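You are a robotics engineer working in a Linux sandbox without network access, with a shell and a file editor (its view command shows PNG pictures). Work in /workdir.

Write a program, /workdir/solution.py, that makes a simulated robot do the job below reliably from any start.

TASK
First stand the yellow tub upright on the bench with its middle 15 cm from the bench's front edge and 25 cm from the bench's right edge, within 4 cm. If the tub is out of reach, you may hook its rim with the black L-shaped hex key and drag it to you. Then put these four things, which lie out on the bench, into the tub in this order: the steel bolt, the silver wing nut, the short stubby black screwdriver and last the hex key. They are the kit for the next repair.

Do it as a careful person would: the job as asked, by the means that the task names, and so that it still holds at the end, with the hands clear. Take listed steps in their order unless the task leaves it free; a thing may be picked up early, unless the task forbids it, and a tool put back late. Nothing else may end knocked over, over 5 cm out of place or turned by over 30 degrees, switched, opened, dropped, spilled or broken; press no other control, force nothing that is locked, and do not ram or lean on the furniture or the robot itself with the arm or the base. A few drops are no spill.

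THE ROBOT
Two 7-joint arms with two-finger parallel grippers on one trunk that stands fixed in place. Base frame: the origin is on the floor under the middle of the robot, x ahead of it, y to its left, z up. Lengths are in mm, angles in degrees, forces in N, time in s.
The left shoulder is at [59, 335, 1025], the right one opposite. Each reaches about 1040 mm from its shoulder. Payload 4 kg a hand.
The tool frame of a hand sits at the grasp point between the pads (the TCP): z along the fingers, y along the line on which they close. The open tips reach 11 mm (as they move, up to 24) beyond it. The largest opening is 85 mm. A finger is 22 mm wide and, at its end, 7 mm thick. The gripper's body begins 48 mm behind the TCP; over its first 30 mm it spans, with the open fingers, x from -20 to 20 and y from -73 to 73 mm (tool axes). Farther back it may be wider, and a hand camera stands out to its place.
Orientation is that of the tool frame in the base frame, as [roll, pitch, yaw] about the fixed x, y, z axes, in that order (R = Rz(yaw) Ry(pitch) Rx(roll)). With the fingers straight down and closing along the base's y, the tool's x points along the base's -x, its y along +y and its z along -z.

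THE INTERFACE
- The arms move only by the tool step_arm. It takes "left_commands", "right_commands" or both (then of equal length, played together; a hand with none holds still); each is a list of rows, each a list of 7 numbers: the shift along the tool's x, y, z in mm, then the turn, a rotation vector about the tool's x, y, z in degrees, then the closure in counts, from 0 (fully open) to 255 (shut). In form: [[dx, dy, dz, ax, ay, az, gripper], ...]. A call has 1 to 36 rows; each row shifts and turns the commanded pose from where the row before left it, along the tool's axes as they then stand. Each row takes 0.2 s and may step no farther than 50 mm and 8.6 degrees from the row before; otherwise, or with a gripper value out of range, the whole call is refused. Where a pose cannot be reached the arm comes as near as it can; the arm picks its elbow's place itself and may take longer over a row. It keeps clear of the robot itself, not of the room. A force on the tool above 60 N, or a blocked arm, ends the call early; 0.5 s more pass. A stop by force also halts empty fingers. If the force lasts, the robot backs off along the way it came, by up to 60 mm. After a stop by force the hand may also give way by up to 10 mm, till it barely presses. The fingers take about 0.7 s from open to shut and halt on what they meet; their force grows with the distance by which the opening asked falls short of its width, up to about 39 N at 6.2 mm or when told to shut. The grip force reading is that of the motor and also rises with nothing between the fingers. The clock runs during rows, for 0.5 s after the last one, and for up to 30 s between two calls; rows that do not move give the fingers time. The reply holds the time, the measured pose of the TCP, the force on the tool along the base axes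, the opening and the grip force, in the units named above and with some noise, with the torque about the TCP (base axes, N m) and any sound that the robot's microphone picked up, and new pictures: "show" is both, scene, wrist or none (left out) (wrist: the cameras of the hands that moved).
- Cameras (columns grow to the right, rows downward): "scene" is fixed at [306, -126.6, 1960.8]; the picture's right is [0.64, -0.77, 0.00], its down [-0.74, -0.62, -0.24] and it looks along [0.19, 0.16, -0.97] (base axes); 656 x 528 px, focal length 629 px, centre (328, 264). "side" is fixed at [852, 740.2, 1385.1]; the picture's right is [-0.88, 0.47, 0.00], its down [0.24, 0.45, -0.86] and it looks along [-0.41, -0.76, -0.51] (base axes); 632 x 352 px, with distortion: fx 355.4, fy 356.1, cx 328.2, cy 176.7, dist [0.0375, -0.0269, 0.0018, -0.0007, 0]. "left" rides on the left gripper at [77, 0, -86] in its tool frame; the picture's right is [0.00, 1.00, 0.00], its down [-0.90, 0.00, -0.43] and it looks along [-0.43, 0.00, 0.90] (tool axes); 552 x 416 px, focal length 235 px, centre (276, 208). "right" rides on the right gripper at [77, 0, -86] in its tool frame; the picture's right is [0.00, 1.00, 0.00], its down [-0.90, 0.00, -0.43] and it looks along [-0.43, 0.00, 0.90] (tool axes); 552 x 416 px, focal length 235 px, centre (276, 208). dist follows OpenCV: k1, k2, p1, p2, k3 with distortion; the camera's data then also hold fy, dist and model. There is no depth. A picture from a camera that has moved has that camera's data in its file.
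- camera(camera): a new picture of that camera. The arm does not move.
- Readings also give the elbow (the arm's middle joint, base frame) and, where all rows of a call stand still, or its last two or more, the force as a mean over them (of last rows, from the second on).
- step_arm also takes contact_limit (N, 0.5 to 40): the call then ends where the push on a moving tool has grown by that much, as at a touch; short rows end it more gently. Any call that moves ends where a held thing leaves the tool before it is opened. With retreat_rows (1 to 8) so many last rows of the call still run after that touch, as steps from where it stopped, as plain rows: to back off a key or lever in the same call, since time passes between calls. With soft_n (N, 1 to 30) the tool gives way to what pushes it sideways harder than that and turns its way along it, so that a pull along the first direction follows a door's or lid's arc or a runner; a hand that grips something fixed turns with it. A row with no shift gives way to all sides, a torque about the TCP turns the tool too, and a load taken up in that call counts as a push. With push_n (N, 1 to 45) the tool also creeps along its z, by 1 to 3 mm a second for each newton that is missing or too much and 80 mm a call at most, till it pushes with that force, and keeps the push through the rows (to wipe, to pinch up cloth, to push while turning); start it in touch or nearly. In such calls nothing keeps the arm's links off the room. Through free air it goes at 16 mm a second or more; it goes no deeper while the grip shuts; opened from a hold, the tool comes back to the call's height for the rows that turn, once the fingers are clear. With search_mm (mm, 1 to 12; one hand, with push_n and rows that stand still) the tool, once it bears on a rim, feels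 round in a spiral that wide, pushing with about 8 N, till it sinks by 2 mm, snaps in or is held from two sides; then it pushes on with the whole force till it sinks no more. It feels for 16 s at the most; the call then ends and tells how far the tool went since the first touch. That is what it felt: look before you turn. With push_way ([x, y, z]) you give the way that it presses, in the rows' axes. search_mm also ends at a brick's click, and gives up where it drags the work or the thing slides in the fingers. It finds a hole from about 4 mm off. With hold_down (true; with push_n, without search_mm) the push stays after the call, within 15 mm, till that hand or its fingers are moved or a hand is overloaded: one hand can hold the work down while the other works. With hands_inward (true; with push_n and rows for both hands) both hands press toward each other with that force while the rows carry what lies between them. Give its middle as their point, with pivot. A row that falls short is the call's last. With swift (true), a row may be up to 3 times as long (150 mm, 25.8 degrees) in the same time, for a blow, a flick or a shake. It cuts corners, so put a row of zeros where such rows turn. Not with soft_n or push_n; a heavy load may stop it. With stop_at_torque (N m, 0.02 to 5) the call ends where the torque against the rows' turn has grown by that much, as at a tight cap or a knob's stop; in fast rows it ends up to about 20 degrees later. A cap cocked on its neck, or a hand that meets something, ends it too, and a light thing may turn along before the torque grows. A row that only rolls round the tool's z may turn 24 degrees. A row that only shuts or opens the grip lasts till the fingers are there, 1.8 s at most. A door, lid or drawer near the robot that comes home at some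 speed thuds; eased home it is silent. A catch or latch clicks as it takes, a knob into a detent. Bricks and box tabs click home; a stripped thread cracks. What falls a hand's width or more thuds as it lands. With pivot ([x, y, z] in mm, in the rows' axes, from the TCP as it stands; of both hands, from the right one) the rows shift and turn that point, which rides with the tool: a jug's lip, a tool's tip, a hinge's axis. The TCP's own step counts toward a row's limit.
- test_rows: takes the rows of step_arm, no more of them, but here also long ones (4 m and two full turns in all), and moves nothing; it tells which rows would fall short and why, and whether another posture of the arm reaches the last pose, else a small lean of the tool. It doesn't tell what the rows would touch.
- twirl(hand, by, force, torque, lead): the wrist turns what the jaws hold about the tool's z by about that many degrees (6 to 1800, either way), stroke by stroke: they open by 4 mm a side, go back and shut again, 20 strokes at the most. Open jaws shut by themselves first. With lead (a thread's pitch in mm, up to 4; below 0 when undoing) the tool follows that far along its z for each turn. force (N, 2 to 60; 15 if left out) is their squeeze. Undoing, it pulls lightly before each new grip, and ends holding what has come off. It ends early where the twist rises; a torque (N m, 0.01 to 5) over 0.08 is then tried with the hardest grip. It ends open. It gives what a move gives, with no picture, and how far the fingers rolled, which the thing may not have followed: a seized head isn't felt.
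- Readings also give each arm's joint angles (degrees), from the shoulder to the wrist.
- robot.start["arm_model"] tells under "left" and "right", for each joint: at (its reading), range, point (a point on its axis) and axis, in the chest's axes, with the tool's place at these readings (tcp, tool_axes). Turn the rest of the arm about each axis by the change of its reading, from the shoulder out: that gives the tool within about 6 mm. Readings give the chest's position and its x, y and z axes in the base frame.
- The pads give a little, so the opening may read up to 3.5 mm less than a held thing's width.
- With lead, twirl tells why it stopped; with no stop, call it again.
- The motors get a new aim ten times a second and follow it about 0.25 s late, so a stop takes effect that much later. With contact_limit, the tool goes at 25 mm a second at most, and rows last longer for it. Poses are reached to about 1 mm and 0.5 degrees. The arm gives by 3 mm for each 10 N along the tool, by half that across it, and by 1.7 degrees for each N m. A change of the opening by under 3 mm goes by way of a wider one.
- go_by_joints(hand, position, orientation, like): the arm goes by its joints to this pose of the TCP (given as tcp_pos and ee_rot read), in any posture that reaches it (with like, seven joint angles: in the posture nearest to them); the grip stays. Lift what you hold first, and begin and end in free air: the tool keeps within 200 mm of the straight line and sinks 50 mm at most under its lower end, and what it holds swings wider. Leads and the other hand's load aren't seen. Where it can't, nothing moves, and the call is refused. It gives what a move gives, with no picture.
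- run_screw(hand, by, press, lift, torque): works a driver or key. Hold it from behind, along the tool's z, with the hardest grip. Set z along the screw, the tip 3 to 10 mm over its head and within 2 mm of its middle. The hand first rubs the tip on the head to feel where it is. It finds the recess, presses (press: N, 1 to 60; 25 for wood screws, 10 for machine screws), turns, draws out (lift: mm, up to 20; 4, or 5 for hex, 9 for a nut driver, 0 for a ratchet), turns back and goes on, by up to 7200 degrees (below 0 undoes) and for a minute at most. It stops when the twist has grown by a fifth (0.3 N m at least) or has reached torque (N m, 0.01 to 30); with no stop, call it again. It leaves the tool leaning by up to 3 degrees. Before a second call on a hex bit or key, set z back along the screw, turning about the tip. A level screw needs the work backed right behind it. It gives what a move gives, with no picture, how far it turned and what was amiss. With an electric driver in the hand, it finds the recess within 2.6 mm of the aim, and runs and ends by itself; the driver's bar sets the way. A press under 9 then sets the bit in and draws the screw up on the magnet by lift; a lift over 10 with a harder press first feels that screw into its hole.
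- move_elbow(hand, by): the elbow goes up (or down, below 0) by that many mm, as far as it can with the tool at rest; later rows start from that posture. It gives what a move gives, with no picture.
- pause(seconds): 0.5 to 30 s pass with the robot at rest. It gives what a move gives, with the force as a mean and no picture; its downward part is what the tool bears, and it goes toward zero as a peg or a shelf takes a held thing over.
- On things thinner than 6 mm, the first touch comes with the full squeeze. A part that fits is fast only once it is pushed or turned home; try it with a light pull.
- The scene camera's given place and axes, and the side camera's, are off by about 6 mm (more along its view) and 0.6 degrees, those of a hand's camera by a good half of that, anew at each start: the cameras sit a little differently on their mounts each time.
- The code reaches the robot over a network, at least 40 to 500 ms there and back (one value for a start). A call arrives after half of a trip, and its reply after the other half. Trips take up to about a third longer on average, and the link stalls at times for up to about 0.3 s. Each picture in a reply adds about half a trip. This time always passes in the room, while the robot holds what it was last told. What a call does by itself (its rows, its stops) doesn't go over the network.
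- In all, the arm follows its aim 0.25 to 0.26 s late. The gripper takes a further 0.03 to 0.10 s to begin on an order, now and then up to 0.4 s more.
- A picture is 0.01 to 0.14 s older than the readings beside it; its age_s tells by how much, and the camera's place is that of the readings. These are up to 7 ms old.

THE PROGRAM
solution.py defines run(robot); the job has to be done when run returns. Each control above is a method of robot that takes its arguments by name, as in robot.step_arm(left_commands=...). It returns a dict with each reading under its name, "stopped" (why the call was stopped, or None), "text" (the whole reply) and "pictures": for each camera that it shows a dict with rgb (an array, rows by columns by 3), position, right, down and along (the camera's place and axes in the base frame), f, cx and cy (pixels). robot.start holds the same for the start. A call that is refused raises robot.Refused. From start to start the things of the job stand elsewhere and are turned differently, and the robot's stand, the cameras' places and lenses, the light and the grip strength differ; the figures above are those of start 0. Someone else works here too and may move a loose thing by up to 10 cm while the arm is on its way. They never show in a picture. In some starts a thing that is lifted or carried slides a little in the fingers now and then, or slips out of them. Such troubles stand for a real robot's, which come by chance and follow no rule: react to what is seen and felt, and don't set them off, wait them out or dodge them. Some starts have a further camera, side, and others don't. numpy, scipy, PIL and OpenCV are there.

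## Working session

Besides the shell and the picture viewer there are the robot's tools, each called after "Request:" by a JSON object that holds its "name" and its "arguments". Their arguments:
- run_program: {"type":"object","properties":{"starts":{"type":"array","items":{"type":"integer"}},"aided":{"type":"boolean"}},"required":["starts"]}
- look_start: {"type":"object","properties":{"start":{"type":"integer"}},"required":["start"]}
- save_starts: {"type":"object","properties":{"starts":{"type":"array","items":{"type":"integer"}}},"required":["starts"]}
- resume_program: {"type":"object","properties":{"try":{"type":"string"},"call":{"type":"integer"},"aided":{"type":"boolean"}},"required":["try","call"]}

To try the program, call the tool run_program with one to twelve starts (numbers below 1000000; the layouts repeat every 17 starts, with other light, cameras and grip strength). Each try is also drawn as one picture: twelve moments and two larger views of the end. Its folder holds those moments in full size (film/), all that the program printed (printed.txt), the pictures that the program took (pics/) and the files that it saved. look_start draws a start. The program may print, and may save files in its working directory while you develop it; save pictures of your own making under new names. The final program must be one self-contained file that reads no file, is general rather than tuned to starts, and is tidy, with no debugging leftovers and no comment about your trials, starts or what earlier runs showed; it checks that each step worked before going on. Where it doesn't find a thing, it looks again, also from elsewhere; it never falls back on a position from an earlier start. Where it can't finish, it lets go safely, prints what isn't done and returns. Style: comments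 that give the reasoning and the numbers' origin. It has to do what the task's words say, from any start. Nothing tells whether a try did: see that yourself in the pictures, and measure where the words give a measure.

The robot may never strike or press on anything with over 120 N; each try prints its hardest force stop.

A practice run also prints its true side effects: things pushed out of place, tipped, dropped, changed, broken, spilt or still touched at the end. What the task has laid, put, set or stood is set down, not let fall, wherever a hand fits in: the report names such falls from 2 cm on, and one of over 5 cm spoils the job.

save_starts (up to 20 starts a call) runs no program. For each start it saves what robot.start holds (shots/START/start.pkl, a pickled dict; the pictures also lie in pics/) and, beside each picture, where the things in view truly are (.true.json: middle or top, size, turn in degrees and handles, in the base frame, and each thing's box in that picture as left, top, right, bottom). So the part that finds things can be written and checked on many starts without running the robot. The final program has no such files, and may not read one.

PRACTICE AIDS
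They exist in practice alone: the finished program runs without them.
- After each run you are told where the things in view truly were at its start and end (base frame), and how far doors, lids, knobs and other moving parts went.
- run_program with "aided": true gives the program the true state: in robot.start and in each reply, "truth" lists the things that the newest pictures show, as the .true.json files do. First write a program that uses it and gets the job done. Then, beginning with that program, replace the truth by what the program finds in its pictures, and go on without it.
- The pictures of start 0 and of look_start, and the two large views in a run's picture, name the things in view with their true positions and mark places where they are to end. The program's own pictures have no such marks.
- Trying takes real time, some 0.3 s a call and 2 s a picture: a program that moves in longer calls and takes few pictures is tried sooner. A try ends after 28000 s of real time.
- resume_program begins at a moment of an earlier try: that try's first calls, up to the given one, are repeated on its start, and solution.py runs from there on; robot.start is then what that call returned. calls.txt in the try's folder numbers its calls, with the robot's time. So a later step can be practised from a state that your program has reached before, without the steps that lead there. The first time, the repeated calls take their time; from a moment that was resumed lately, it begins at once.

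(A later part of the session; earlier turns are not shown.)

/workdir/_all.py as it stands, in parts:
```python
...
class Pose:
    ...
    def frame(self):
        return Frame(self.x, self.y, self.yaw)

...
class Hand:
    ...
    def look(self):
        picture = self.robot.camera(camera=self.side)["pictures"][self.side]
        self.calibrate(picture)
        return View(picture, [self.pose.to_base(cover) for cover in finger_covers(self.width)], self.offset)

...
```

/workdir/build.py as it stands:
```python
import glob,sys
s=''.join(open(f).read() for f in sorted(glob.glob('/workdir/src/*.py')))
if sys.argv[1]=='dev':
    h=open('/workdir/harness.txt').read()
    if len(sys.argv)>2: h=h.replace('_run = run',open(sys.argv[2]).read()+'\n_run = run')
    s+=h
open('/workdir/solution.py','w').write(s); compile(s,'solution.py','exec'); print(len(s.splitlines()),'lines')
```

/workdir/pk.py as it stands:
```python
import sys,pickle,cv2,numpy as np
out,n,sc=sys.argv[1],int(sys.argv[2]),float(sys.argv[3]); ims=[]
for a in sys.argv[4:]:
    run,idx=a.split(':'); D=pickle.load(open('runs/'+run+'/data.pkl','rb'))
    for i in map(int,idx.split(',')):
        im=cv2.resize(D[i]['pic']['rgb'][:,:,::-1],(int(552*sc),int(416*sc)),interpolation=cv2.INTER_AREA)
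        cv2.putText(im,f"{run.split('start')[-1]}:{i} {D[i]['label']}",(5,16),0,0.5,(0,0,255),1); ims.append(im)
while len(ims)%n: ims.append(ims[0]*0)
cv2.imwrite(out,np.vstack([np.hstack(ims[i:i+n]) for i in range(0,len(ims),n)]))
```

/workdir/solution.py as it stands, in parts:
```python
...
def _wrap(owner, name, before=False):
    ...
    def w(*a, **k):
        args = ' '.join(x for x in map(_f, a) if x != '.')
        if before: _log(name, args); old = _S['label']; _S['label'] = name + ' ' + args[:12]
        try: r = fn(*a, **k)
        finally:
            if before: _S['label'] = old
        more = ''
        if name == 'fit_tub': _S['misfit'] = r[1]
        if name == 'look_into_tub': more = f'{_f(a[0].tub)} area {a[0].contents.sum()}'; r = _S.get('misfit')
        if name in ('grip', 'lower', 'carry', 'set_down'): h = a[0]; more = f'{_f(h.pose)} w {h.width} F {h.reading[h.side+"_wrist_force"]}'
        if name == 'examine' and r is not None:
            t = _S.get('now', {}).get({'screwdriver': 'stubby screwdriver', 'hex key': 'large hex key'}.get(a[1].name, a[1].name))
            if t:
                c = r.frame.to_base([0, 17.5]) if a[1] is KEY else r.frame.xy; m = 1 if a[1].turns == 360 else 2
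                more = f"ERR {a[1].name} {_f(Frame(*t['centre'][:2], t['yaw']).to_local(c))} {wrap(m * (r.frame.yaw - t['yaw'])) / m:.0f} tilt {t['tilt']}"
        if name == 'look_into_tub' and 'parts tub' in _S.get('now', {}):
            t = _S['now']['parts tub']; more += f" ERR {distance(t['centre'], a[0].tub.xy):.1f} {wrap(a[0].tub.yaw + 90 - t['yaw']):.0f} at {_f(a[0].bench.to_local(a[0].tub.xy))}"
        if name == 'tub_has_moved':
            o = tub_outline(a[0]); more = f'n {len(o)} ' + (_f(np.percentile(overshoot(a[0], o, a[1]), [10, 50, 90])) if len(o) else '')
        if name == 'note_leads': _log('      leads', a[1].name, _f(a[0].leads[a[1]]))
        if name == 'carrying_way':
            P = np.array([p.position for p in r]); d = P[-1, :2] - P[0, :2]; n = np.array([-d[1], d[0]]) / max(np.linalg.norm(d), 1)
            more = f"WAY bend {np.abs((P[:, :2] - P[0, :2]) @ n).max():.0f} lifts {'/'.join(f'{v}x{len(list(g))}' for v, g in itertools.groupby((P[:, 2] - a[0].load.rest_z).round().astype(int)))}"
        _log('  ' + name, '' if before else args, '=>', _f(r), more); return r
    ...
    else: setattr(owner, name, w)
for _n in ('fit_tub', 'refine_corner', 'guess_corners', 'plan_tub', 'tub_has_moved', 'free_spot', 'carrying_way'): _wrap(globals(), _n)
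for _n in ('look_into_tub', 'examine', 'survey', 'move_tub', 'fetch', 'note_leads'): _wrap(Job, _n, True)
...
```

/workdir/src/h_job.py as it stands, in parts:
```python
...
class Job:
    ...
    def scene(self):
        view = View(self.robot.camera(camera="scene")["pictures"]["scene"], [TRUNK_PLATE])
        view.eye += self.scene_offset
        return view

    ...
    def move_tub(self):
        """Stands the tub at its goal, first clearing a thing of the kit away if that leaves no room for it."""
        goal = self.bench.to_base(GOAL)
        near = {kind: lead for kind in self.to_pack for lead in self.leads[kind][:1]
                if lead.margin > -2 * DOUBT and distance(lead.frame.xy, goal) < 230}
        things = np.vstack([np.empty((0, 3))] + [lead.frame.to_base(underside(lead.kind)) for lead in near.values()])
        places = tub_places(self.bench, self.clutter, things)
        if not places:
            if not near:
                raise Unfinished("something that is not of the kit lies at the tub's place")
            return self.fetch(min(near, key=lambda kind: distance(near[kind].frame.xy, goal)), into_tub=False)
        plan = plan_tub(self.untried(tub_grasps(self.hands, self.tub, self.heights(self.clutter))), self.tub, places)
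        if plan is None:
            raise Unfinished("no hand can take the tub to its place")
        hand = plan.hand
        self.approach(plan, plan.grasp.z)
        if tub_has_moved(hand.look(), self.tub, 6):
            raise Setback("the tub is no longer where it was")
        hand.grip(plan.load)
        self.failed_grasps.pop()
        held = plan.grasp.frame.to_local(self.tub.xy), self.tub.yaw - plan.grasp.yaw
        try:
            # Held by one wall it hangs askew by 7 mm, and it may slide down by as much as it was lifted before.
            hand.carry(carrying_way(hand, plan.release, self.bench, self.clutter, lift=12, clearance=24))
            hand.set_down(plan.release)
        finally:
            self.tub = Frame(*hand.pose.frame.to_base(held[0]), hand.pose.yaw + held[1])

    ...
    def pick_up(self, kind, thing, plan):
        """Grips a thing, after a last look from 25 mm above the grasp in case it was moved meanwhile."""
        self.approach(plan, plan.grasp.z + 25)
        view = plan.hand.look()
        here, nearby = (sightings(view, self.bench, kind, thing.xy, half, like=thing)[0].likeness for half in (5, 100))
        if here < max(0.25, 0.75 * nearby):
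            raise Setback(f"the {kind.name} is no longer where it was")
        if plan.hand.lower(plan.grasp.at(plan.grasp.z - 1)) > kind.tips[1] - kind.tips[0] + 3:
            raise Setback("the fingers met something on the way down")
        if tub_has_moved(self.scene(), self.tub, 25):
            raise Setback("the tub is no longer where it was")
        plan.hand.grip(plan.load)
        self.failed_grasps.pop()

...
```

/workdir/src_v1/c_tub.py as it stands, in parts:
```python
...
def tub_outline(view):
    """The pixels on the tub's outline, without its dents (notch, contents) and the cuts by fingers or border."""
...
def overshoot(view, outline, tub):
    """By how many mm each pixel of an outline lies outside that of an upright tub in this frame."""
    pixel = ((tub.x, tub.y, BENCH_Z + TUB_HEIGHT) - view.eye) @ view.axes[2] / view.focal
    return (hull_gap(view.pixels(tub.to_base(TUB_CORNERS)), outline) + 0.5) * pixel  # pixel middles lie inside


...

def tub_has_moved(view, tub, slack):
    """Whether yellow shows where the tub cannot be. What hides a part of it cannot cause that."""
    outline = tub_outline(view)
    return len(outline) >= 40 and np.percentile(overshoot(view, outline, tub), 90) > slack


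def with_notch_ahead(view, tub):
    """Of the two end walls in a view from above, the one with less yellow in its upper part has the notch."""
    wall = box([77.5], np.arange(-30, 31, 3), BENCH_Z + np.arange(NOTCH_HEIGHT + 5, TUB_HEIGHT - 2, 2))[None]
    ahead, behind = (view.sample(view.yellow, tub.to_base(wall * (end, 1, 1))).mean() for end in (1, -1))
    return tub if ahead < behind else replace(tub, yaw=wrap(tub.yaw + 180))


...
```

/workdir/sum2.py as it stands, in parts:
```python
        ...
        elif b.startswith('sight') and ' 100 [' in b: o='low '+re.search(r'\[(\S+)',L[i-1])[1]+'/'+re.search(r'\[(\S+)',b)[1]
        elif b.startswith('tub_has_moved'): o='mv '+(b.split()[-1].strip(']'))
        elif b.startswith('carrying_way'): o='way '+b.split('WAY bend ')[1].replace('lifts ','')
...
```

```bash
cd /workdir && grep -h "tub_has_moved.* 6 =>" runs/01[1-5]*/log.txt | sed 's/.*=> //' | sort -t'[' -k2 -n | awk '{print}' | head -30; echo; grep -h "tub_has_moved.* 25 =>" runs/01[1-5]*/log.txt | sed 's/.*=> //' | sort -t'[' -k2 -n | head -12; grep -h "tub_has_moved.* 6 =>" runs/01[1-5]*/log.txt | wc -l
```

```text
False n 202 [-50 -38 -5.1]
False n 255 [-4.4 -1.37 0.79]
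False n 323 [-3.6 -0.97 0.81]
False n 405 [-3.3 -2.3 0.90]
False n 284 [-3.2 -2.0 0.49]
False n 474 [-2.8 0.01 2.6]
False n 199 [-2.7 -0.54 0.93]
False n 315 [-2.6 -1.60 0.70]
False n 366 [-2.6 0.06 1.12]
False n 236 [-2.4 -1.23 1.22]
False n 290 [-2.4 -1.35 0.72]
False n 443 [-2.4 -0.29 0.63]
False n 272 [-2.3 0.02 0.90]
False n 308 [-2.3 -0.60 1.76]
False n 355 [-2.2 0.11 1.12]
False n 276 [-2.1 -0.96 0.88]
False n 285 [-2.1 -0.85 1.14]
False n 550 [-2.1 -1.65 1.09]
False n 306 [-2.0 -1.31 0.55]
False n 236 [-1.84 -0.42 2.3]
False n 448 [-1.83 0.59 1.12]
False n 248 [-1.76 0.29 2.5]
False n 263 [-1.71 -0.89 1.27]
False n 339 [-1.69 -1.02 0.98]
False n 229 [-1.62 -0.15 1.75]
False n 259 [-1.61 -0.67 1.55]
False n 315 [-1.56 -0.02 1.27]
False n 303 [-1.44 0.75 3.2]
False n 370 [-1.38 0.15 0.71]
False n 278 [-1.37 0.72 1.58]

False n 262 [-34 -2.2 -0.15]
False n 203 [-8.2 1.42 5.5]
False n 178 [-8.1 0.33 5.0]
False n 203 [-8.0 1.31 5.4]
False n 178 [-7.5 0.39 5.4]
False n 178 [-6.4 -1.40 2.8]
False n 205 [-6.3 1.58 3.4]
False n 178 [-6.2 0.37 4.9]
False n 178 [-6.2 0.49 4.8]
False n 178 [-6.2 0.53 4.7]
False n 202 [-6.0 1.06 3.3]
False n 209 [-4.5 0.57 3.6]
68
```

```bash
cd /workdir && grep -n "pic\|tub_has_moved" runs/015_start38/log.txt | grep -B1 " 6 =>" | grep pic; python3 pk.py v/a.png 3 0.75 015_start37:11,14 015_start38:16,22,31,37
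```

```text
40: 102.2       pic 11 right
77: 162.5       pic 16 left
110: 211.1       pic 21 left
162: 297.4       pic 30 right
197: 352.8       pic 35 left
```

```bash
cd /workdir && python3 pk.py v/a.png 3 0.75 015_start37:11,14 015_start38:16,21,30,35
```

```text
(no output)
```

View /workdir/v/a.png

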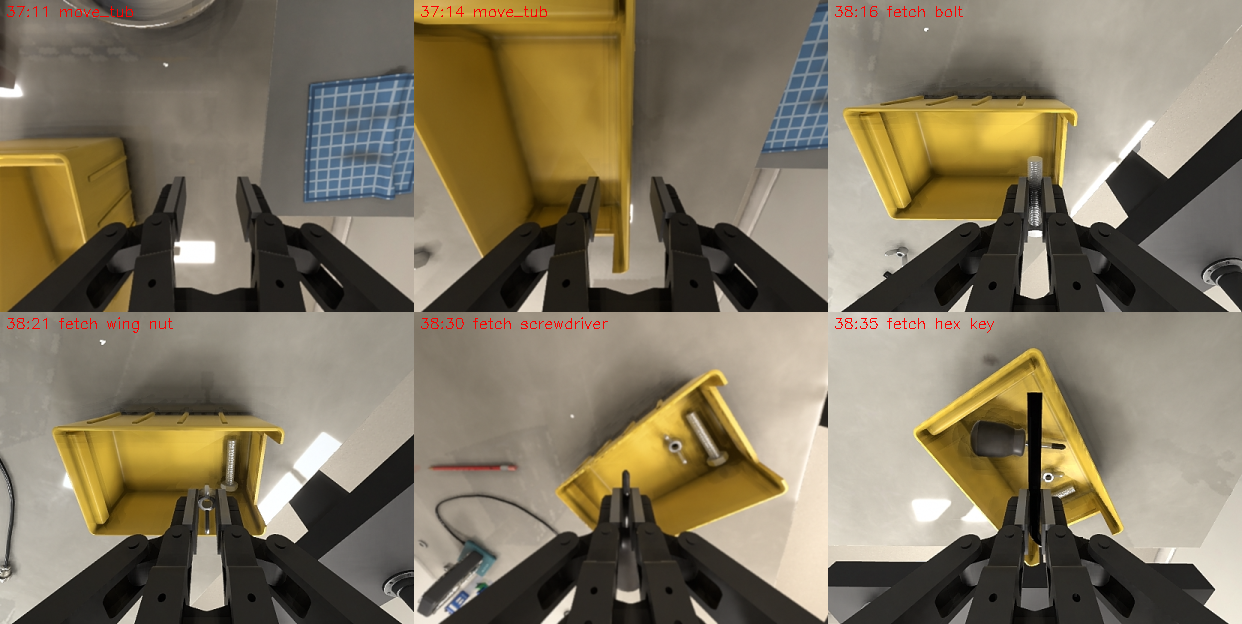

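```bash
cd /workdir && python3 - <<'E'
import re
p='src/c_tub.py'; s=open(p).read()
old=s[s.index('def tub_has_moved'):s.index('def with_notch_ahead')]
new='''def tub_is_seen_at(view, tub):
    """Whether a hand's camera sees the tub in this frame. If it is there, its outline fits within 4 mm."""
    outline = tub_outline(view)
    return len(outline) >= 40 and np.percentile(np.abs(overshoot(view, outline, tub)), 80) < 6


def tub_has_left(scene, tub):
    """Whether the scene camera sees yellow far from where the tub should be. An arm in the way cannot cause that."""
    outline = tub_outline(scene)
    return len(outline) >= 40 and np.percentile(overshoot(scene, outline, tub), 90) > 25


'''
open(p,'w').write(s.replace(old,new))
p='src/h_job.py'; s=open(p).read()
s=s.replace('if tub_has_moved(hand.look(), self.tub, 6):','if not tub_is_seen_at(hand.look(), self.tub):')
s=s.replace('tub_has_moved(self.scene(), self.tub, 25)','tub_has_left(self.scene(), self.tub)')
open(p,'w').write(s)
p='harness.txt'; s=open(p).read()
s=s.replace("if name == 'tub_has_moved':","if name in ('tub_is_seen_at', 'tub_has_left'):").replace("'tub_has_moved', 'free_spot'","'tub_is_seen_at', 'tub_has_left', 'free_spot'")
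open(p,'w').write(s)
p='sum2.py'; s=open(p).read()
s=s.replace("elif b.startswith('tub_has_moved'): o='mv '+(b.split()[-1].strip(']'))","elif b.startswith('tub_is_seen_at'): o='seen '+b.split('[')[-1].strip(']').replace(' ','/') if ' n 0' not in b else 'seen none'\n        elif b.startswith('tub_has_left') and 'True' in b: o='LEFT'")
open(p,'w').write(s)
E
grep -n "tub_has_moved" src/* harness.txt sum2.py; python3 build.py dev
```

```text
1514 lines
```

Request:
{"name": "run_program", "arguments": {"starts": [42,43,44,45,46,47], "aided": true}}

```text
start 42: the program ran to its end; ended at 412 s after 188 calls; force stops 0; side effects: none; picture: runs/016_start42/film.png
truly, at the start (base frame, mm): parts tub middle [758.0, -230.0, 835.0], turned -90.0 degrees; bolt middle [646.0, -45.0, 809.0], turned 104.0 degrees; wing nut middle [551.0, 277.0, 810.0], turned 92.0 degrees; stubby screwdriver middle [415.0, -264.0, 816.0], turned 33.0 degrees; large hex key middle [529.0, 158.0, 804.0], turned -89.0 degrees
truly, at the end (base frame, mm): parts tub middle [511.0, -97.0, 835.0], turned -139.0 degrees; bolt middle [471.0, -60.0, 813.0], turned 29.0 degrees; wing nut middle [491.0, -76.0, 815.0], turned -165.0 degrees; stubby screwdriver middle [530.0, -103.0, 820.0], turned 112.0 degrees; large hex key middle [490.0, -103.0, 814.0], turned 99.0 degrees; notebook middle [510.0, 900.0, 806.0], turned 0.0 degrees; heater lead middle [695.0, 572.0, 805.0]
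truly, parts that move: fan rotor turns from 0 (shut) to 360 (open) degrees: -0 at the start, -0 to -0 on the way, -0 at the end; fan lock ring turns from 0 (shut) to 360 (open) degrees: 360 at the start, 360 to 360 on the way, 360 at the end; bottom right small parts cabinet drawer slides from 0 (shut) to 125 (open) mm: 0 at the start, 0 to 0 on the way, 0 at the end; bottom third small parts cabinet drawer slides from 0 (shut) to 125 (open) mm: 0 at the start, 0 to 0 on the way, 0 at the end; third right small parts cabinet drawer slides from 0 (shut) to 125 (open) mm: 0 at the start, 0 to 0 on the way, 0 at the end; unit button slides from 0 (shut) to 2 (open) mm: -0 at the start, -0 to -0 on the way, -0 at the end; sensor housing slides from 0 (shut) to 0 (open) mm: 0 at the start, 0 to 0 on the way, 0 at the end; heater lock ring turns from 0 (shut) to 360 (open) degrees: 0 at the start, 0 to 0 on the way, 0 at the end
The bolt is in the tub.
The wing nut is in the tub.
Looking again, because the screwdriver is no longer where it was.
Looking again, because the screwdriver is no longer where it was.
Looking again, because the screwdriver is no longer where it was.
Looking again, because the screwdriver is no longer where it was.
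The screwdriver is in the tub.
The hex key is in the tub.
The tub stands at its place with the kit in it.

start 43: the program ran to its end; ended at 326 s after 148 calls; force stops 0; side effects: none; picture: runs/016_start43/film.png
truly, at the start (base frame, mm): parts tub middle [762.0, -212.0, 835.0], turned 104.0 degrees; bolt middle [459.0, 64.0, 809.0], turned -2.0 degrees; wing nut middle [397.0, 300.0, 810.0], turned -122.0 degrees; stubby screwdriver middle [445.0, -254.0, 816.0], turned 25.0 degrees; large hex key middle [446.0, 190.0, 804.0], turned 175.0 degrees; pencil middle [699.0, -62.0, 804.0], turned -4.0 degrees
truly, at the end (base frame, mm): parts tub middle [512.0, -58.0, 835.0], turned 110.0 degrees; bolt middle [560.0, -38.0, 813.0], turned -62.0 degrees; wing nut middle [544.0, -44.0, 814.0], turned 147.0 degrees; stubby screwdriver middle [500.0, -67.0, 820.0], turned 51.0 degrees; large hex key middle [525.0, -52.0, 815.0], turned 166.0 degrees; heater lead middle [695.0, 622.0, 805.0]
truly, parts that move: fan rotor turns from 0 (shut) to 360 (open) degrees: -0 at the start, -0 to -0 on the way, -0 at the end; fan lock ring turns from 0 (shut) to 360 (open) degrees: 360 at the start, 360 to 360 on the way, 360 at the end; unit button slides from 0 (shut) to 2 (open) mm: -0 at the start, -0 to -0 on the way, -0 at the end; heater lock ring turns from 0 (shut) to 360 (open) degrees: 0 at the start, 0 to 0 on the way, 0 at the end; power button slides from 0 (shut) to 1 (open) mm: -0 at the start, -0 to -0 on the way, -0 at the end; settings button slides from 0 (shut) to 1 (open) mm: -0 at the start, -0 to -0 on the way, -0 at the end; down arrow button slides from 0 (shut) to 1 (open) mm: -0 at the start, -0 to -0 on the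 way, -0 at the end; up arrow button slides from 0 (shut) to 1 (open) mm: -0 at the start, -0 to -0 on the way, -0 at the end
The bolt is in the tub.
The wing nut is in the tub.
Looking again, because the screwdriver is no longer where it was.
The screwdriver is in the tub.
The hex key is in the tub.
The tub stands at its place with the kit in it.

start 44: the program ran to its end; ended at 364 s after 150 calls; force stops 0; side effects: none; picture: runs/016_start44/film.png
truly, at the start (base frame, mm): parts tub middle [784.0, -215.0, 835.0], turned 176.0 degrees; work bench top [800.0, 550.0, 800.0], turned -90.0 degrees; bolt middle [776.0, 287.0, 809.0], turned -173.0 degrees; wing nut middle [521.0, 271.0, 810.0], turned 137.0 degrees; stubby screwdriver middle [454.0, -240.0, 816.0], turned -103.0 degrees; large hex key middle [640.0, 135.0, 804.0], turned -138.0 degrees
truly, at the end (base frame, mm): parts tub middle [562.0, -48.0, 835.0], turned 100.0 degrees; work bench top [800.0, 550.0, 800.0], turned -90.0 degrees; bolt middle [618.0, -41.0, 813.0], turned 98.0 degrees; wing nut middle [591.0, -45.0, 814.0], turned 116.0 degrees; stubby screwdriver middle [549.0, -61.0, 822.0], turned 22.0 degrees; large hex key middle [573.0, -53.0, 820.0], turned 144.0 degrees
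truly, parts that move: fan lock ring turns from 0 (shut) to 360 (open) degrees: 360 at the start, 360 to 360 on the way, 360 at the end; fan rotor turns from 0 (shut) to 360 (open) degrees: -0 at the start, -0 to -0 on the way, -0 at the end; heater lock ring turns from 0 (shut) to 360 (open) degrees: 0 at the start, 0 to 0 on the way, 0 at the end; sensor housing slides from 0 (shut) to 0 (open) mm: 0 at the start, 0 to 0 on the way, 0 at the end; unit button slides from 0 (shut) to 2 (open) mm: -0 at the start, -0 to -0 on the way, -0 at the end; power button slides from 0 (shut) to 1 (open) mm: -0 at the start, -0 to -0 on the way, -0 at the end; settings button slides from 0 (shut) to 1 (open) mm: -0 at the start, -0 to -0 on the way, -0 at the end; down arrow button slides from 0 (shut) to 1 (open) mm: -0 at the start, -0 to -0 on the way, -0 at the end
The bolt is in the tub.
Looking again, because the wing nut is no longer where it was.
The wing nut is in the tub.
The screwdriver is in the tub.
The hex key is in the tub.
The tub stands at its place with the kit in it.

start 45: the program ran to its end; ended at 419 s after 180 calls; force stops 0; side effects: none; picture: runs/016_start45/film.png
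truly, at the start (base frame, mm): parts tub middle [710.0, -194.0, 835.0], turned -16.0 degrees; bolt middle [461.0, 193.0, 809.0], turned 166.0 degrees; wing nut middle [437.0, 249.0, 810.0], turned -93.0 degrees; stubby screwdriver middle [550.0, -204.0, 816.0], turned 25.0 degrees; large hex key middle [374.0, 163.0, 804.0], turned 109.0 degrees
truly, at the end (base frame, mm): parts tub middle [461.0, -53.0, 835.0], turned -20.0 degrees; bolt middle [442.0, -103.0, 812.0], turned 162.0 degrees; wing nut middle [443.0, -86.0, 815.0], turned -7.0 degrees; stubby screwdriver middle [457.0, -34.0, 820.0], turned -95.0 degrees; large hex key middle [484.0, -62.0, 817.0], turned -126.0 degrees; heater lead middle [645.0, 622.0, 805.0]
truly, parts that move: fan rotor turns from 0 (shut) to 360 (open) degrees: -0 at the start, -0 to -0 on the way, -0 at the end; fan lock ring turns from 0 (shut) to 360 (open) degrees: 360 at the start, 360 to 360 on the way, 360 at the end; bottom right small parts cabinet drawer slides from 0 (shut) to 125 (open) mm: 0 at the start, 0 to 0 on the way, 0 at the end; sensor housing slides from 0 (shut) to 0 (open) mm: 0 at the start, 0 to 0 on the way, 0 at the end; unit button slides from 0 (shut) to 2 (open) mm: -0 at the start, -0 to -0 on the way, -0 at the end; heater lock ring turns from 0 (shut) to 360 (open) degrees: 0 at the start, 0 to 0 on the way, 0 at the end; power button slides from 0 (shut) to 1 (open) mm: -0 at the start, -0 to -0 on the way, -0 at the end; settings button slides from 0 (shut) to 1 (open) mm: -0 at the start, -0 to -0 on the way, -0 at the end
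Looking again, because the load slipped out of the fingers.
The bolt is in the tub.
The wing nut is in the tub.
The screwdriver is in the tub.
Looking again, because the load slipped out of the fingers.
The hex key is in the tub.
The tub stands at its place with the kit in it.

start 46: the program ran to its end; ended at 467 s after 192 calls; force stops 0; side effects: none; picture: runs/016_start46/film.png
truly, at the start (base frame, mm): parts tub middle [731.0, -211.0, 835.0], turned 89.0 degrees; bolt middle [621.0, 83.0, 809.0], turned -100.0 degrees; wing nut middle [467.0, 203.0, 810.0], turned -70.0 degrees; stubby screwdriver middle [452.0, -296.0, 816.0], turned 20.0 degrees; large hex key middle [384.0, 32.0, 804.0], turned -104.0 degrees; fan plug middle [666.0, 214.0, 807.0], turned 11.0 degrees; fan lock ring middle [665.0, 225.0, 808.0], turned to 360.0 degrees (shut 0.0, open 360.0)
truly, at the end (base frame, mm): parts tub middle [514.0, -102.0, 835.0], turned 91.0 degrees; bolt middle [565.0, -95.0, 813.0], turned -71.0 degrees; wing nut middle [541.0, -109.0, 814.0], turned -72.0 degrees; stubby screwdriver middle [495.0, -109.0, 820.0], turned 33.0 degrees; large hex key middle [384.0, 32.0, 804.0], turned -104.0 degrees; notebook middle [510.0, 900.0, 806.0], turned 0.0 degrees; down arrow button middle [713.0, 525.0, 855.0], slid to -0.0 (shut 0.0, open 1.0)
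truly, parts that move: fan lock ring turns from 0 (shut) to 360 (open) degrees: 360 at the start, 360 to 360 on the way, 360 at the end; fan rotor turns from 0 (shut) to 360 (open) degrees: -0 at the start, -0 to -0 on the way, -0 at the end; bottom right small parts cabinet drawer slides from 0 (shut) to 125 (open) mm: 0 at the start, 0 to 0 on the way, 0 at the end; third right small parts cabinet drawer slides from 0 (shut) to 125 (open) mm: 0 at the start, 0 to 0 on the way, 0 at the end; heater lock ring turns from 0 (shut) to 360 (open) degrees: 0 at the start, 0 to 0 on the way, 0 at the end; unit button slides from 0 (shut) to 2 (open) mm: -0 at the start, -0 to -0 on the way, -0 at the end; sensor housing slides from 0 (shut) to 0 (open) mm: 0 at the start, 0 to 0 on the way, 0 at the end; power button slides from 0 (shut) to 1 (open) mm: -0 at the start, -0 to -0 on the way, -0 at the end
The bolt is in the tub.
The wing nut is in the tub.
Looking again, because the screwdriver is no longer where it was.
The screwdriver is in the tub.
Not done, because the hex key is nowhere to be seen: packing the hex key.

start 47: the program ran to its end; ended at 492 s after 202 calls; force stops 0; side effects: none; picture: runs/016_start47/film.png
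truly, at the start (base frame, mm): parts tub middle [864.0, -243.0, 835.0], turned 66.0 degrees; work bench top [800.0, 550.0, 800.0], turned -90.0 degrees; bolt middle [616.0, 259.0, 809.0], turned -77.0 degrees; wing nut middle [695.0, 168.0, 810.0], turned 101.0 degrees; stubby screwdriver middle [461.0, -234.0, 816.0], turned -139.0 degrees; large hex key middle [519.0, 312.0, 804.0], turned 164.0 degrees; fan plug middle [716.0, 264.0, 807.0], turned 11.0 degrees; fan lock ring middle [715.0, 275.0, 808.0], turned to 360.0 degrees (shut 0.0, open 360.0)
truly, at the end (base frame, mm): parts tub middle [562.0, -51.0, 835.0], turned 90.0 degrees; work bench top [800.0, 550.0, 800.0], turned -90.0 degrees; bolt middle [614.0, -47.0, 810.0], turned -67.0 degrees; wing nut middle [587.0, -58.0, 814.0], turned 98.0 degrees; stubby screwdriver middle [545.0, -44.0, 820.0], turned -30.0 degrees; large hex key middle [555.0, -49.0, 817.0], turned 7.0 degrees
truly, parts that move: fan lock ring turns from 0 (shut) to 360 (open) degrees: 360 at the start, 360 to 360 on the way, 360 at the end; fan rotor turns from 0 (shut) to 360 (open) degrees: -0 at the start, -0 to -0 on the way, -0 at the end; heater lock ring turns from 0 (shut) to 360 (open) degrees: 0 at the start, 0 to 0 on the way, 0 at the end; sensor housing slides from 0 (shut) to 0 (open) mm: 0 at the start, 0 to 0 on the way, 0 at the end; unit button slides from 0 (shut) to 2 (open) mm: -0 at the start, -0 to -0 on the way, -0 at the end; power button slides from 0 (shut) to 1 (open) mm: -0 at the start, -0 to -0 on the way, -0 at the end; settings button slides from 0 (shut) to 1 (open) mm: -0 at the start, -0 to -0 on the way, -0 at the end; down arrow button slides from 0 (shut) to 1 (open) mm: -0 at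 the start, -0 to -0 on the way, -0 at the end
Looking again, because the load slipped out of the fingers.
Looking again, because the load slipped out of the fingers.
Looking again, because the load slipped out of the fingers.
The bolt is in the tub.
The wing nut is in the tub.
The screwdriver is in the tub.
Looking again, because the load slipped out of the fingers.
The hex key is in the tub.
The tub stands at its place with the kit in it.
```

```bash
cd /workdir && python3 sum2.py runs/016_start4[2367]
```

```text
===== runs/016_start42 [' 412.2 real 927.0859618186951 cpu 137.883017116']
 UNWIND; corner [F(361,-349,0) 132]; corner [F(361,-349,0) 110]; bolt 0.76; wing 0.83/0.70t; scre 0.66/0.38; hex 0.83/0.57; tub(mis 1.65 A0 ERR 1.4 -0 at [399 119]);
91.7 MOVE_TUB: plan 7.0 r lean 0,0 w3/36 dz 0; seen 0.10/2.2/2.6; grip 3.3; way 46 12x21; low@5.8; tub(mis 1.87 A0 ERR 1.0 -0 at [150 249]);
121.1 FETCH BOLT: ex 0.83  ERR bolt [3.5 1.31] 1; plan 11.7 r lean 0,0 w10/30 dz 4; low 0.72/0.72; grip 9.5; way 5 22x4/25x1/82x9; seen -1.65/-0.88/1.59; low@3.4; tub(mis 1.64 A540 ERR 1.1 -0 at [150 249]); IN;
156.3 FETCH WING NUT: ex 0.67  ERR wing nut [0.16 1.12] -2; plan 17.8 l lean 0,0 w12.5/32.5 dz 4; low 0.60/0.60; grip 12.5; way 81 22x16/38x1/80x1/82x6; seen -2.0/-1.22/0.96; low@2.2; tub(mis 1.43 A887 ERR 0.5 -0 at [148 251]); IN;
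206.2 FETCH SCREWDRIVER: ex 0.72  ERR screwdriver [2.6 0.52] -2; plan 24.5 r lean 12,0 w6/26 dz 13; UNWIND; low 0.00/0.63; ##  the screwdriver is no longer where it was.; tub(mis 1.73 A791 ERR 0.7 -0 at [149 250]);
244.5 FETCH SCREWDRIVER: ex 0.74  ERR screwdriver [1.02 1.57] 1 tilt 22; plan 23.4 r lean 0,0 w6/26 dz 18; low 0.00/0.31; ##  the screwdriver is no longer where it was.; tub(mis 1.63 A795 ERR 1.0 -0 at [149 251]);
272.5 FETCH SCREWDRIVER: ex 0.73  ERR screwdriver [0.04 1.04] 1 tilt 22; plan 29.4 r lean 0,0 w6/26 dz 18; low 0.00/0.31; ##  the screwdriver is no longer where it was.; tub(mis 1.66 A770 ERR 0.9 -0 at [149 251]);
295.6 FETCH SCREWDRIVER: ex 0.70  ERR screwdriver [0.73 1.16] 1 tilt 22; plan 35.4 r lean 0,0 w6/26 dz 18; low 0.00/0.35; ##  the screwdriver is no longer where it was.; tub(mis 1.64 A803 ERR 0.9 -0 at [149 250]);
317.6 FETCH SCREWDRIVER: ex 0.68  ERR screwdriver [0.04 1.04] 1 tilt 22; plan 38.6 r lean 0,0 w35/55 dz 24; low 0.66/0.66; grip 35.7; way 27 22x8/79x2/82x7; seen 0.44/0.91/1.48; tub(mis 1.66 A2413 ERR 1.4 -0 at [151 251]); IN;
359.5 FETCH HEX KEY: ex 0.90  ERR hex key [0.43 0.36] 0; plan 23.5 l lean 0,0 w8.5/28.5 dz 22; low 0.75/0.75; grip 8.9; way 2 22x13/35x1/41x1/82x9; seen -0.19/0.52/1.59; tub(mis 1.51 A3367 ERR 0.1 -0 at [150 252]); IN; ## The tub stands at its place with the kit in it.;
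===== runs/016_start43 [' 325.4 real 786.8638184070587 cpu 122.833141565']
 corner [F(358,-299,0) 149]; corner [F(360,-299,0) 96]; bolt 0.89; wing 0.76/0.70t; scre 0.76/0.58; hex 0.84/0.58; tub(mis 1.67 A0 ERR 2.1 0 at [400 87]);
87.7 MOVE_TUB: plan 7.7 r lean 0,0 w3/36 dz 0; seen -0.08/0.18/0.78; grip 3.4; way 68 12x21; low@5.3; tub(mis 1.41 A0 ERR 1.4 -0 at [150 241]);
114.5 FETCH BOLT: ex 0.82  ERR bolt [2.6 1.40] 2; plan 10.3 l lean 0,0 w10/30 dz 4; low 0.69/0.70; grip 9.5; way 31 22x4/24x1/82x7; seen -1.82/-0.83/1.51; low@2.7; tub(mis 1.23 A601 ERR 0.7 0 at [152 241]); IN;
160.2 FETCH WING NUT: ex 0.88  ERR wing nut [-0.09 -0.44] 2; plan 15.8 l lean 0,0 w12.5/32.5 dz 4; low 0.76/0.77; grip 12.6; way 17 22x3/29x1/30x11/33x1/43x1/82x6; seen -2.1/-0.87/1.18; low@2.4; tub(mis 1.25 A913 ERR 0.4 0 at [152 241]); IN;
203.7 FETCH SCREWDRIVER: ex 0.76  ERR screwdriver [2.3 0.05] -1; plan 23.4 r lean 0,0 w6/26 dz 18; low 0.20/0.52; ##  the screwdriver is no longer where it was.; tub(mis 1.34 A826 ERR 1.7 0 at [151 241]);
235.1 FETCH SCREWDRIVER: ex 0.73  ERR screwdriver [0.65 0.80] -0; plan 24.1 r lean 0,0 w6/26 dz 18; low 0.39/0.40; grip 6.1; way 0 22x3/32x1/41x1/82x6; seen -0.32/0.20/2.8; tub(mis 1.27 A2398 ERR 1.3 0 at [151 241]); IN;
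275.2 FETCH HEX KEY: ex 0.92  ERR hex key [0.69 0.20] 0; plan 22.0 l lean -12,0 w8.5/28.5 dz 22; low 0.85/0.85; grip 9.0; way 28 22x9/33x1/42x1/82x7; seen -0.43/1.69/3.9; tub(mis 1.21 A3190 ERR 0.6 0 at [152 241]); IN; ## The tub stands at its place with the kit in it.;
===== runs/016_start46 [' 466.5 real 1039.132878780365 cpu 176.360985616']
 UNWIND; corner [F(364,-352,0) 126]; corner [F(364,-352,0) 105]; bolt 0.77/0.40; wing 0.84/0.65t; scre 0.68/0.56; hex 0.53/0.50; tub(mis 1.65 A0 ERR 1.7 -1 at [366 139]);
96.1 MOVE_TUB: plan 4.5 r lean 0,0 w3/36 dz 0; seen 0.97/1.24/3.7; grip 2.8; way 101 12x20/42x2; low@6.5; tub(mis 1.59 A0 ERR 2.1 -0 at [150 249]);
125.6 FETCH BOLT: ex 0.82  ERR bolt [3.9 0.26] 1; plan 13.0 l lean 0,0 w10/30 dz 4; low 0.80/0.80; grip 9.3; way 13 22x6/82x7; seen -2.1/0.03/2.3; low@2.6; tub(mis 1.47 A550 ERR 1.2 0 at [151 249]); IN;
174.2 FETCH WING NUT: ex 0.76  ERR wing nut [-1.38 -0.47] 1; plan 16.1 l lean 0,0 w12.5/32.5 dz 4; low 0.70/0.70; grip 12.5; way 34 22x13/41x1/82x7; seen -3.5/-1.64/1.67; low@2.3; tub(mis 1.43 A811 ERR 1.3 -0 at [151 250]); IN;
216.6 FETCH SCREWDRIVER: ex 0.72  ERR screwdriver [0.50 -0.77] -2; plan 22.7 r lean 0,0 w6/26 dz 18; low 0.00/0.43; ##  the screwdriver is no longer where it was.; tub(mis 1.63 A775 ERR 1.9 -0 at [151 249]);
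248.4 FETCH SCREWDRIVER: ex 0.75  ERR screwdriver [0.63 -0.66] -2; plan 22.9 r lean 0,0 w6/26 dz 18; low 0.41/0.41; grip 5.9; way 10 22x1/23x1/35x1/42x1/82x6; seen 0.57/1.53/2.2; tub(mis 1.60 A2267 ERR 1.1 -1 at [150 249]); IN;
292.2 FETCH HEX KEY: ex 0.47  ERR hex key [-175 233] -166; ex 0.51  ERR hex key [-22.9 -34] 4; ex 0.41  ERR hex key [-40 466] -70; ex 0.46  ERR hex key [-176 233] -166; hex 0.57/0.54; ex 0.44  ERR hex key [-176 233] -166; ex 0.54  ERR hex key [-22.8 -34] 2; ex 0.42  ERR hex key [-544 316] 146; ex 0.49  ERR hex key [-812 223] -76; ex 0.46  ERR hex key [-357 261] 44; ## Not done, because the hex key is nowhere to be seen: packing the hex key.;
===== runs/016_start47 [' 491.2 real 993.1875286102295 cpu 132.067125059']
 corner [F(410,-299,0) 131]; corner [F(410,-299,0) 95]; bolt 0.76/0.44; wing 0.65/0.65t; scre 0.68/0.48; hex 0.82/0.51; tub(mis 1.59 A0 ERR 1.9 -0 at [452 57]);
96.1 MOVE_TUB: plan 9.5 r lean 20,0 w3/36 dz 0; seen 0.38/0.78/2.2; grip 3.1; way 0 12x20; low@6.5; tub(mis 1.60 A0 ERR 1.4 0 at [150 250]);
125.8 FETCH BOLT: ex 0.84  ERR bolt [5.9 0.39] 0; plan 12.5 l lean 0,0 w10/30 dz 4; low 0.60/0.59; grip 9.5; way 2 22x12/82x7; ##  the load slipped out of the fingers.; tub(mis 1.82 A0 ERR 2.2 -0 at [150 249]);
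164.7 FETCH BOLT: ex 0.82  ERR bolt [5.5 -2.3] -5 tilt 119; plan 12.8 l lean 0,0 w10/30 dz 4; low 0.61/0.61; grip 10.1; way 3 22x12/82x7; !!stopped in row 11 (left hand): the held thing left the tool; the commanded pose is now the measured one']; ##  the load slipped out of the fingers.; tub(mis 2.0 A0 ERR 2.5 -0 at [150 248]);
203.0 FETCH BOLT: ex 0.85  ERR bolt [4.6 -2.8] -4 tilt 119; plan 12.7 l lean 0,0 w10/30 dz 4; low 0.69/0.69; grip 10.1; way 1 22x6/82x7; !!stopped in row 11 (left hand): the held thing left the tool; the commanded pose is now the measured one']; ##  the load slipped out of the fingers.; tub(mis 1.88 A0 ERR 2.2 -0 at [150 249]);
240.5 FETCH BOLT: ex 0.84  ERR bolt [5.3 -2.7] -6 tilt 119; plan 12.7 l lean 0,0 w10/30 dz 4; low 0.71/0.71; grip 10.1; way 1 22x2/82x7; seen -1.71/0.29/2.4; low@3.3; tub(mis 1.74 A558 ERR 2.3 -0 at [150 249]); IN;
286.7 FETCH WING NUT: ex 0.59  ERR wing nut [-0.97 1.00] 1; plan 23.4 l lean 0,0 w12.5/23.5 dz 4; low 0.56/0.56; grip 12.4; way 20 29x8/35x1/81x1/82x6; seen -3.8/-1.53/1.69; low@2.8; tub(mis 1.89 A840 ERR 2.3 -0 at [150 249]); IN;
333.7 FETCH SCREWDRIVER: ex 0.74  ERR screwdriver [3.1 0.11] -0; plan 26.4 r lean 0,0 w6/26 dz 18; low 0.69/0.69; grip 5.9; way 23 22x8/82x10; seen -0.42/0.94/1.72; tub(mis 1.43 A2447 ERR 1.5 0 at [150 250]); IN;
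387.4 FETCH HEX KEY: ex 0.91  ERR hex key [-1.72 1.50] -0; plan 22.6 l lean 0,0 w8.5/28.5 dz 22; low 0.83/0.82; grip 8.7; way 20 22x23/82x8; !!stopped in row 26 (left hand): the held thing left the tool; the commanded pose is now the measured one']; ##  the load slipped out of the fingers.; tub(mis 1.96 A2384 ERR 2.3 -0 at [150 249]);
434.4 FETCH HEX KEY: ex 0.90  ERR hex key [-1.06 -1.35] 0; plan 22.8 r lean 0,0 w8.5/28.5 dz 24; low 0.85/0.85; grip 8.8; way 15 22x6/36x1/82x7; seen -1.43/2.9/4.3; tub(mis 1.51 A2816 ERR 1.5 0 at [150 248]); IN; ## The tub stands at its place with the kit in it.;
```

```bash
cd /workdir && sed -n '/fetch hex/,$p' runs/016_start46/log.txt | grep -v "TRUTH" | head -30; sed -n '/fetch screw/,/fetch hex/p' runs/016_start42/log.txt | grep  "pic\|sight\|TRUTH\|plan_f" | head -60
```

```text
 292.2 fetch hex key
 292.2 examine hex key [671 146]
 295.5       pic 32 right
 295.5       sight hex key 120 [0.46 F(671,146,90)]
 295.5       sight hex key 5 [0.47 F(670,145,90)]
 295.5   examine  => [0.47 F(670,145,90)] ERR hex key [-175 233] -166 tilt 0
 295.5 examine hex key [376 65]
 302.3       pic 33 right
 302.3       sight hex key 120 [0.55 F(374,61,-102,m)]
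 302.3       sight hex key 5 [0.51 F(374,59,-100,m)]
 302.3   examine  => [0.51 F(374,59,-100,m)] ERR hex key [-22.9 -34] 4 tilt 0
 302.3 examine hex key [822 -64]
 309.4       pic 34 right
 309.4       sight hex key 120 [0.45 F(850,-60,-174,m)]
 309.4       sight hex key 5 [0.41 F(848,-60,-174,m)]
 309.4   examine  => [0.41 F(848,-60,-174,m)] ERR hex key [-40 466] -70 tilt 0
 309.4 examine hex key [669 95]
 315.0       pic 35 right
 315.0       sight hex key 120 [0.48 F(671,143,90)]
 318.8       pic 36 right
 318.8       sight hex key 120 [0.47 F(671,145,90)]
 318.8       sight hex key 5 [0.46 F(670,146,90)]
 318.8   examine  => [0.46 F(670,146,90)] ERR hex key [-176 233] -166 tilt 0
 326.0       pic 37 right
 329.9       pic 38 right
 332.6       pic 39 right
 337.8       pic 40 right
 341.8       pic 41 right
 344.2       pic 42 right
 347.9       pic 43 right
 209.9       pic 23 left
 209.9       sight screwdriver 120 [0.65 F(417,-262,30)]
 209.9       sight screwdriver 5 [0.72 F(417,-262,32)]
 209.9   plan_fetch screwdriver F(417,-262,32) => Plan(24.5 right P(431,-254,828.8|32,12,0) open 26 w 6 -> P(520,-100,841.8|90,12,0)) 
 236.2       TRUTH stubby screwdriver [486, -311, 816] 35.0 tilt 22 [794.0, 839.0]
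 236.2       pic 24 right
 236.2       sight screwdriver 5 [0.00 F(412,-267,26)]
 236.2       sight screwdriver 100 [0.63 F(485,-307,38)]
 244.5       pic 25 right
 248.1       pic 26 right
 248.1       sight screwdriver 120 [0.69 F(485,-308,36)]
 253.2       pic 27 right
 253.2       sight screwdriver 120 [0.75 F(487,-309,36)]
 253.2       sight screwdriver 5 [0.74 F(486,-309,36)]
 253.2   plan_fetch screwdriver F(486,-309,36) => Plan(23.4 right P(501,-298,827.0|36,0,0) open 26 w 6 -> P(512,-100,845.0|100,0,0)) 
 265.6       pic 28 right
 265.6       sight screwdriver 5 [0.00 F(481,-314,30)]
 265.6       sight screwdriver 100 [0.31 F(515,-277,40)]
 272.5       pic 29 right
 274.8       pic 30 right
 274.8       sight screwdriver 120 [0.74 F(486,-310,36)]
 274.8       sight screwdriver 5 [0.75 F(485,-310,36)]
 274.8   plan_fetch screwdriver F(485,-310,36) => Plan(29.4 right P(501,-299,827.0|36,0,0) open 26 w 6 -> P(512,-100,845.0|100,0,0)) 
 287.4       pic 31 right
 287.4       sight screwdriver 5 [0.00 F(480,-315,30)]
 287.4       sight screwdriver 100 [0.31 F(515,-276,42)]
 295.6       pic 32 right
 299.1       pic 33 right
 299.1       sight screwdriver 120 [0.74 F(486,-310,36)]
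 299.1       sight screwdriver 5 [0.74 F(486,-310,36)]
 299.1   plan_fetch screwdriver F(486,-310,36) => Plan(35.4 right P(501,-298,827.0|36,0,0) open 26 w 6 -> P(512,-100,845.0|100,0,0)) 
 310.4       pic 34 right
 310.4       sight screwdriver 5 [0.00 F(481,-315,30)]
 310.4       sight screwdriver 100 [0.35 F(491,-304,32)]
 317.6       pic 35 right
 321.2       pic 36 right
 321.2       sight screwdriver 120 [0.74 F(486,-309,36)]
 321.2       sight screwdriver 5 [0.74 F(485,-310,36)]
 321.2   plan_fetch screwdriver F(485,-310,36) => Plan(38.6 right P(463,-327,826.0|36,0,0) open 55 w 35 -> P(536,-128,850.0|120,0,0)) 
 334.1       pic 37 right
 334.1       sight screwdriver 5 [0.66 F(487,-309,36)]
 334.1       sight screwdriver 100 [0.66 F(487,-309,36)]
 336.7       pic 38 scene
 340.3       TRUTH stubby screwdriver [486, -312, 838] 35.0 tilt 21 [816.0, 860.0]
 344.9       TRUTH stubby screwdriver [521, -104, 899] 119.0 tilt 21 [877.0, 921.0]
 346.1       pic 39 right
 349.6       TRUTH stubby screwdriver [523, -104, 839] 119.0 tilt 21 [817.0, 862.0]
 350.9       TRUTH parts tub [511, -97, 835] -139.0 tilt 0 [800.0, 870.0]
 350.9       TRUTH stubby screwdriver [530, -103, 820] 112.0 tilt 22 [798.0, 843.0]
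 359.5       pic 40 right
```

```bash
cd /workdir && python3 pk.py v/a.png 2 1.0 016_start46:33,38 016_start42:27,28,34,37
```

```text
(no output)
```

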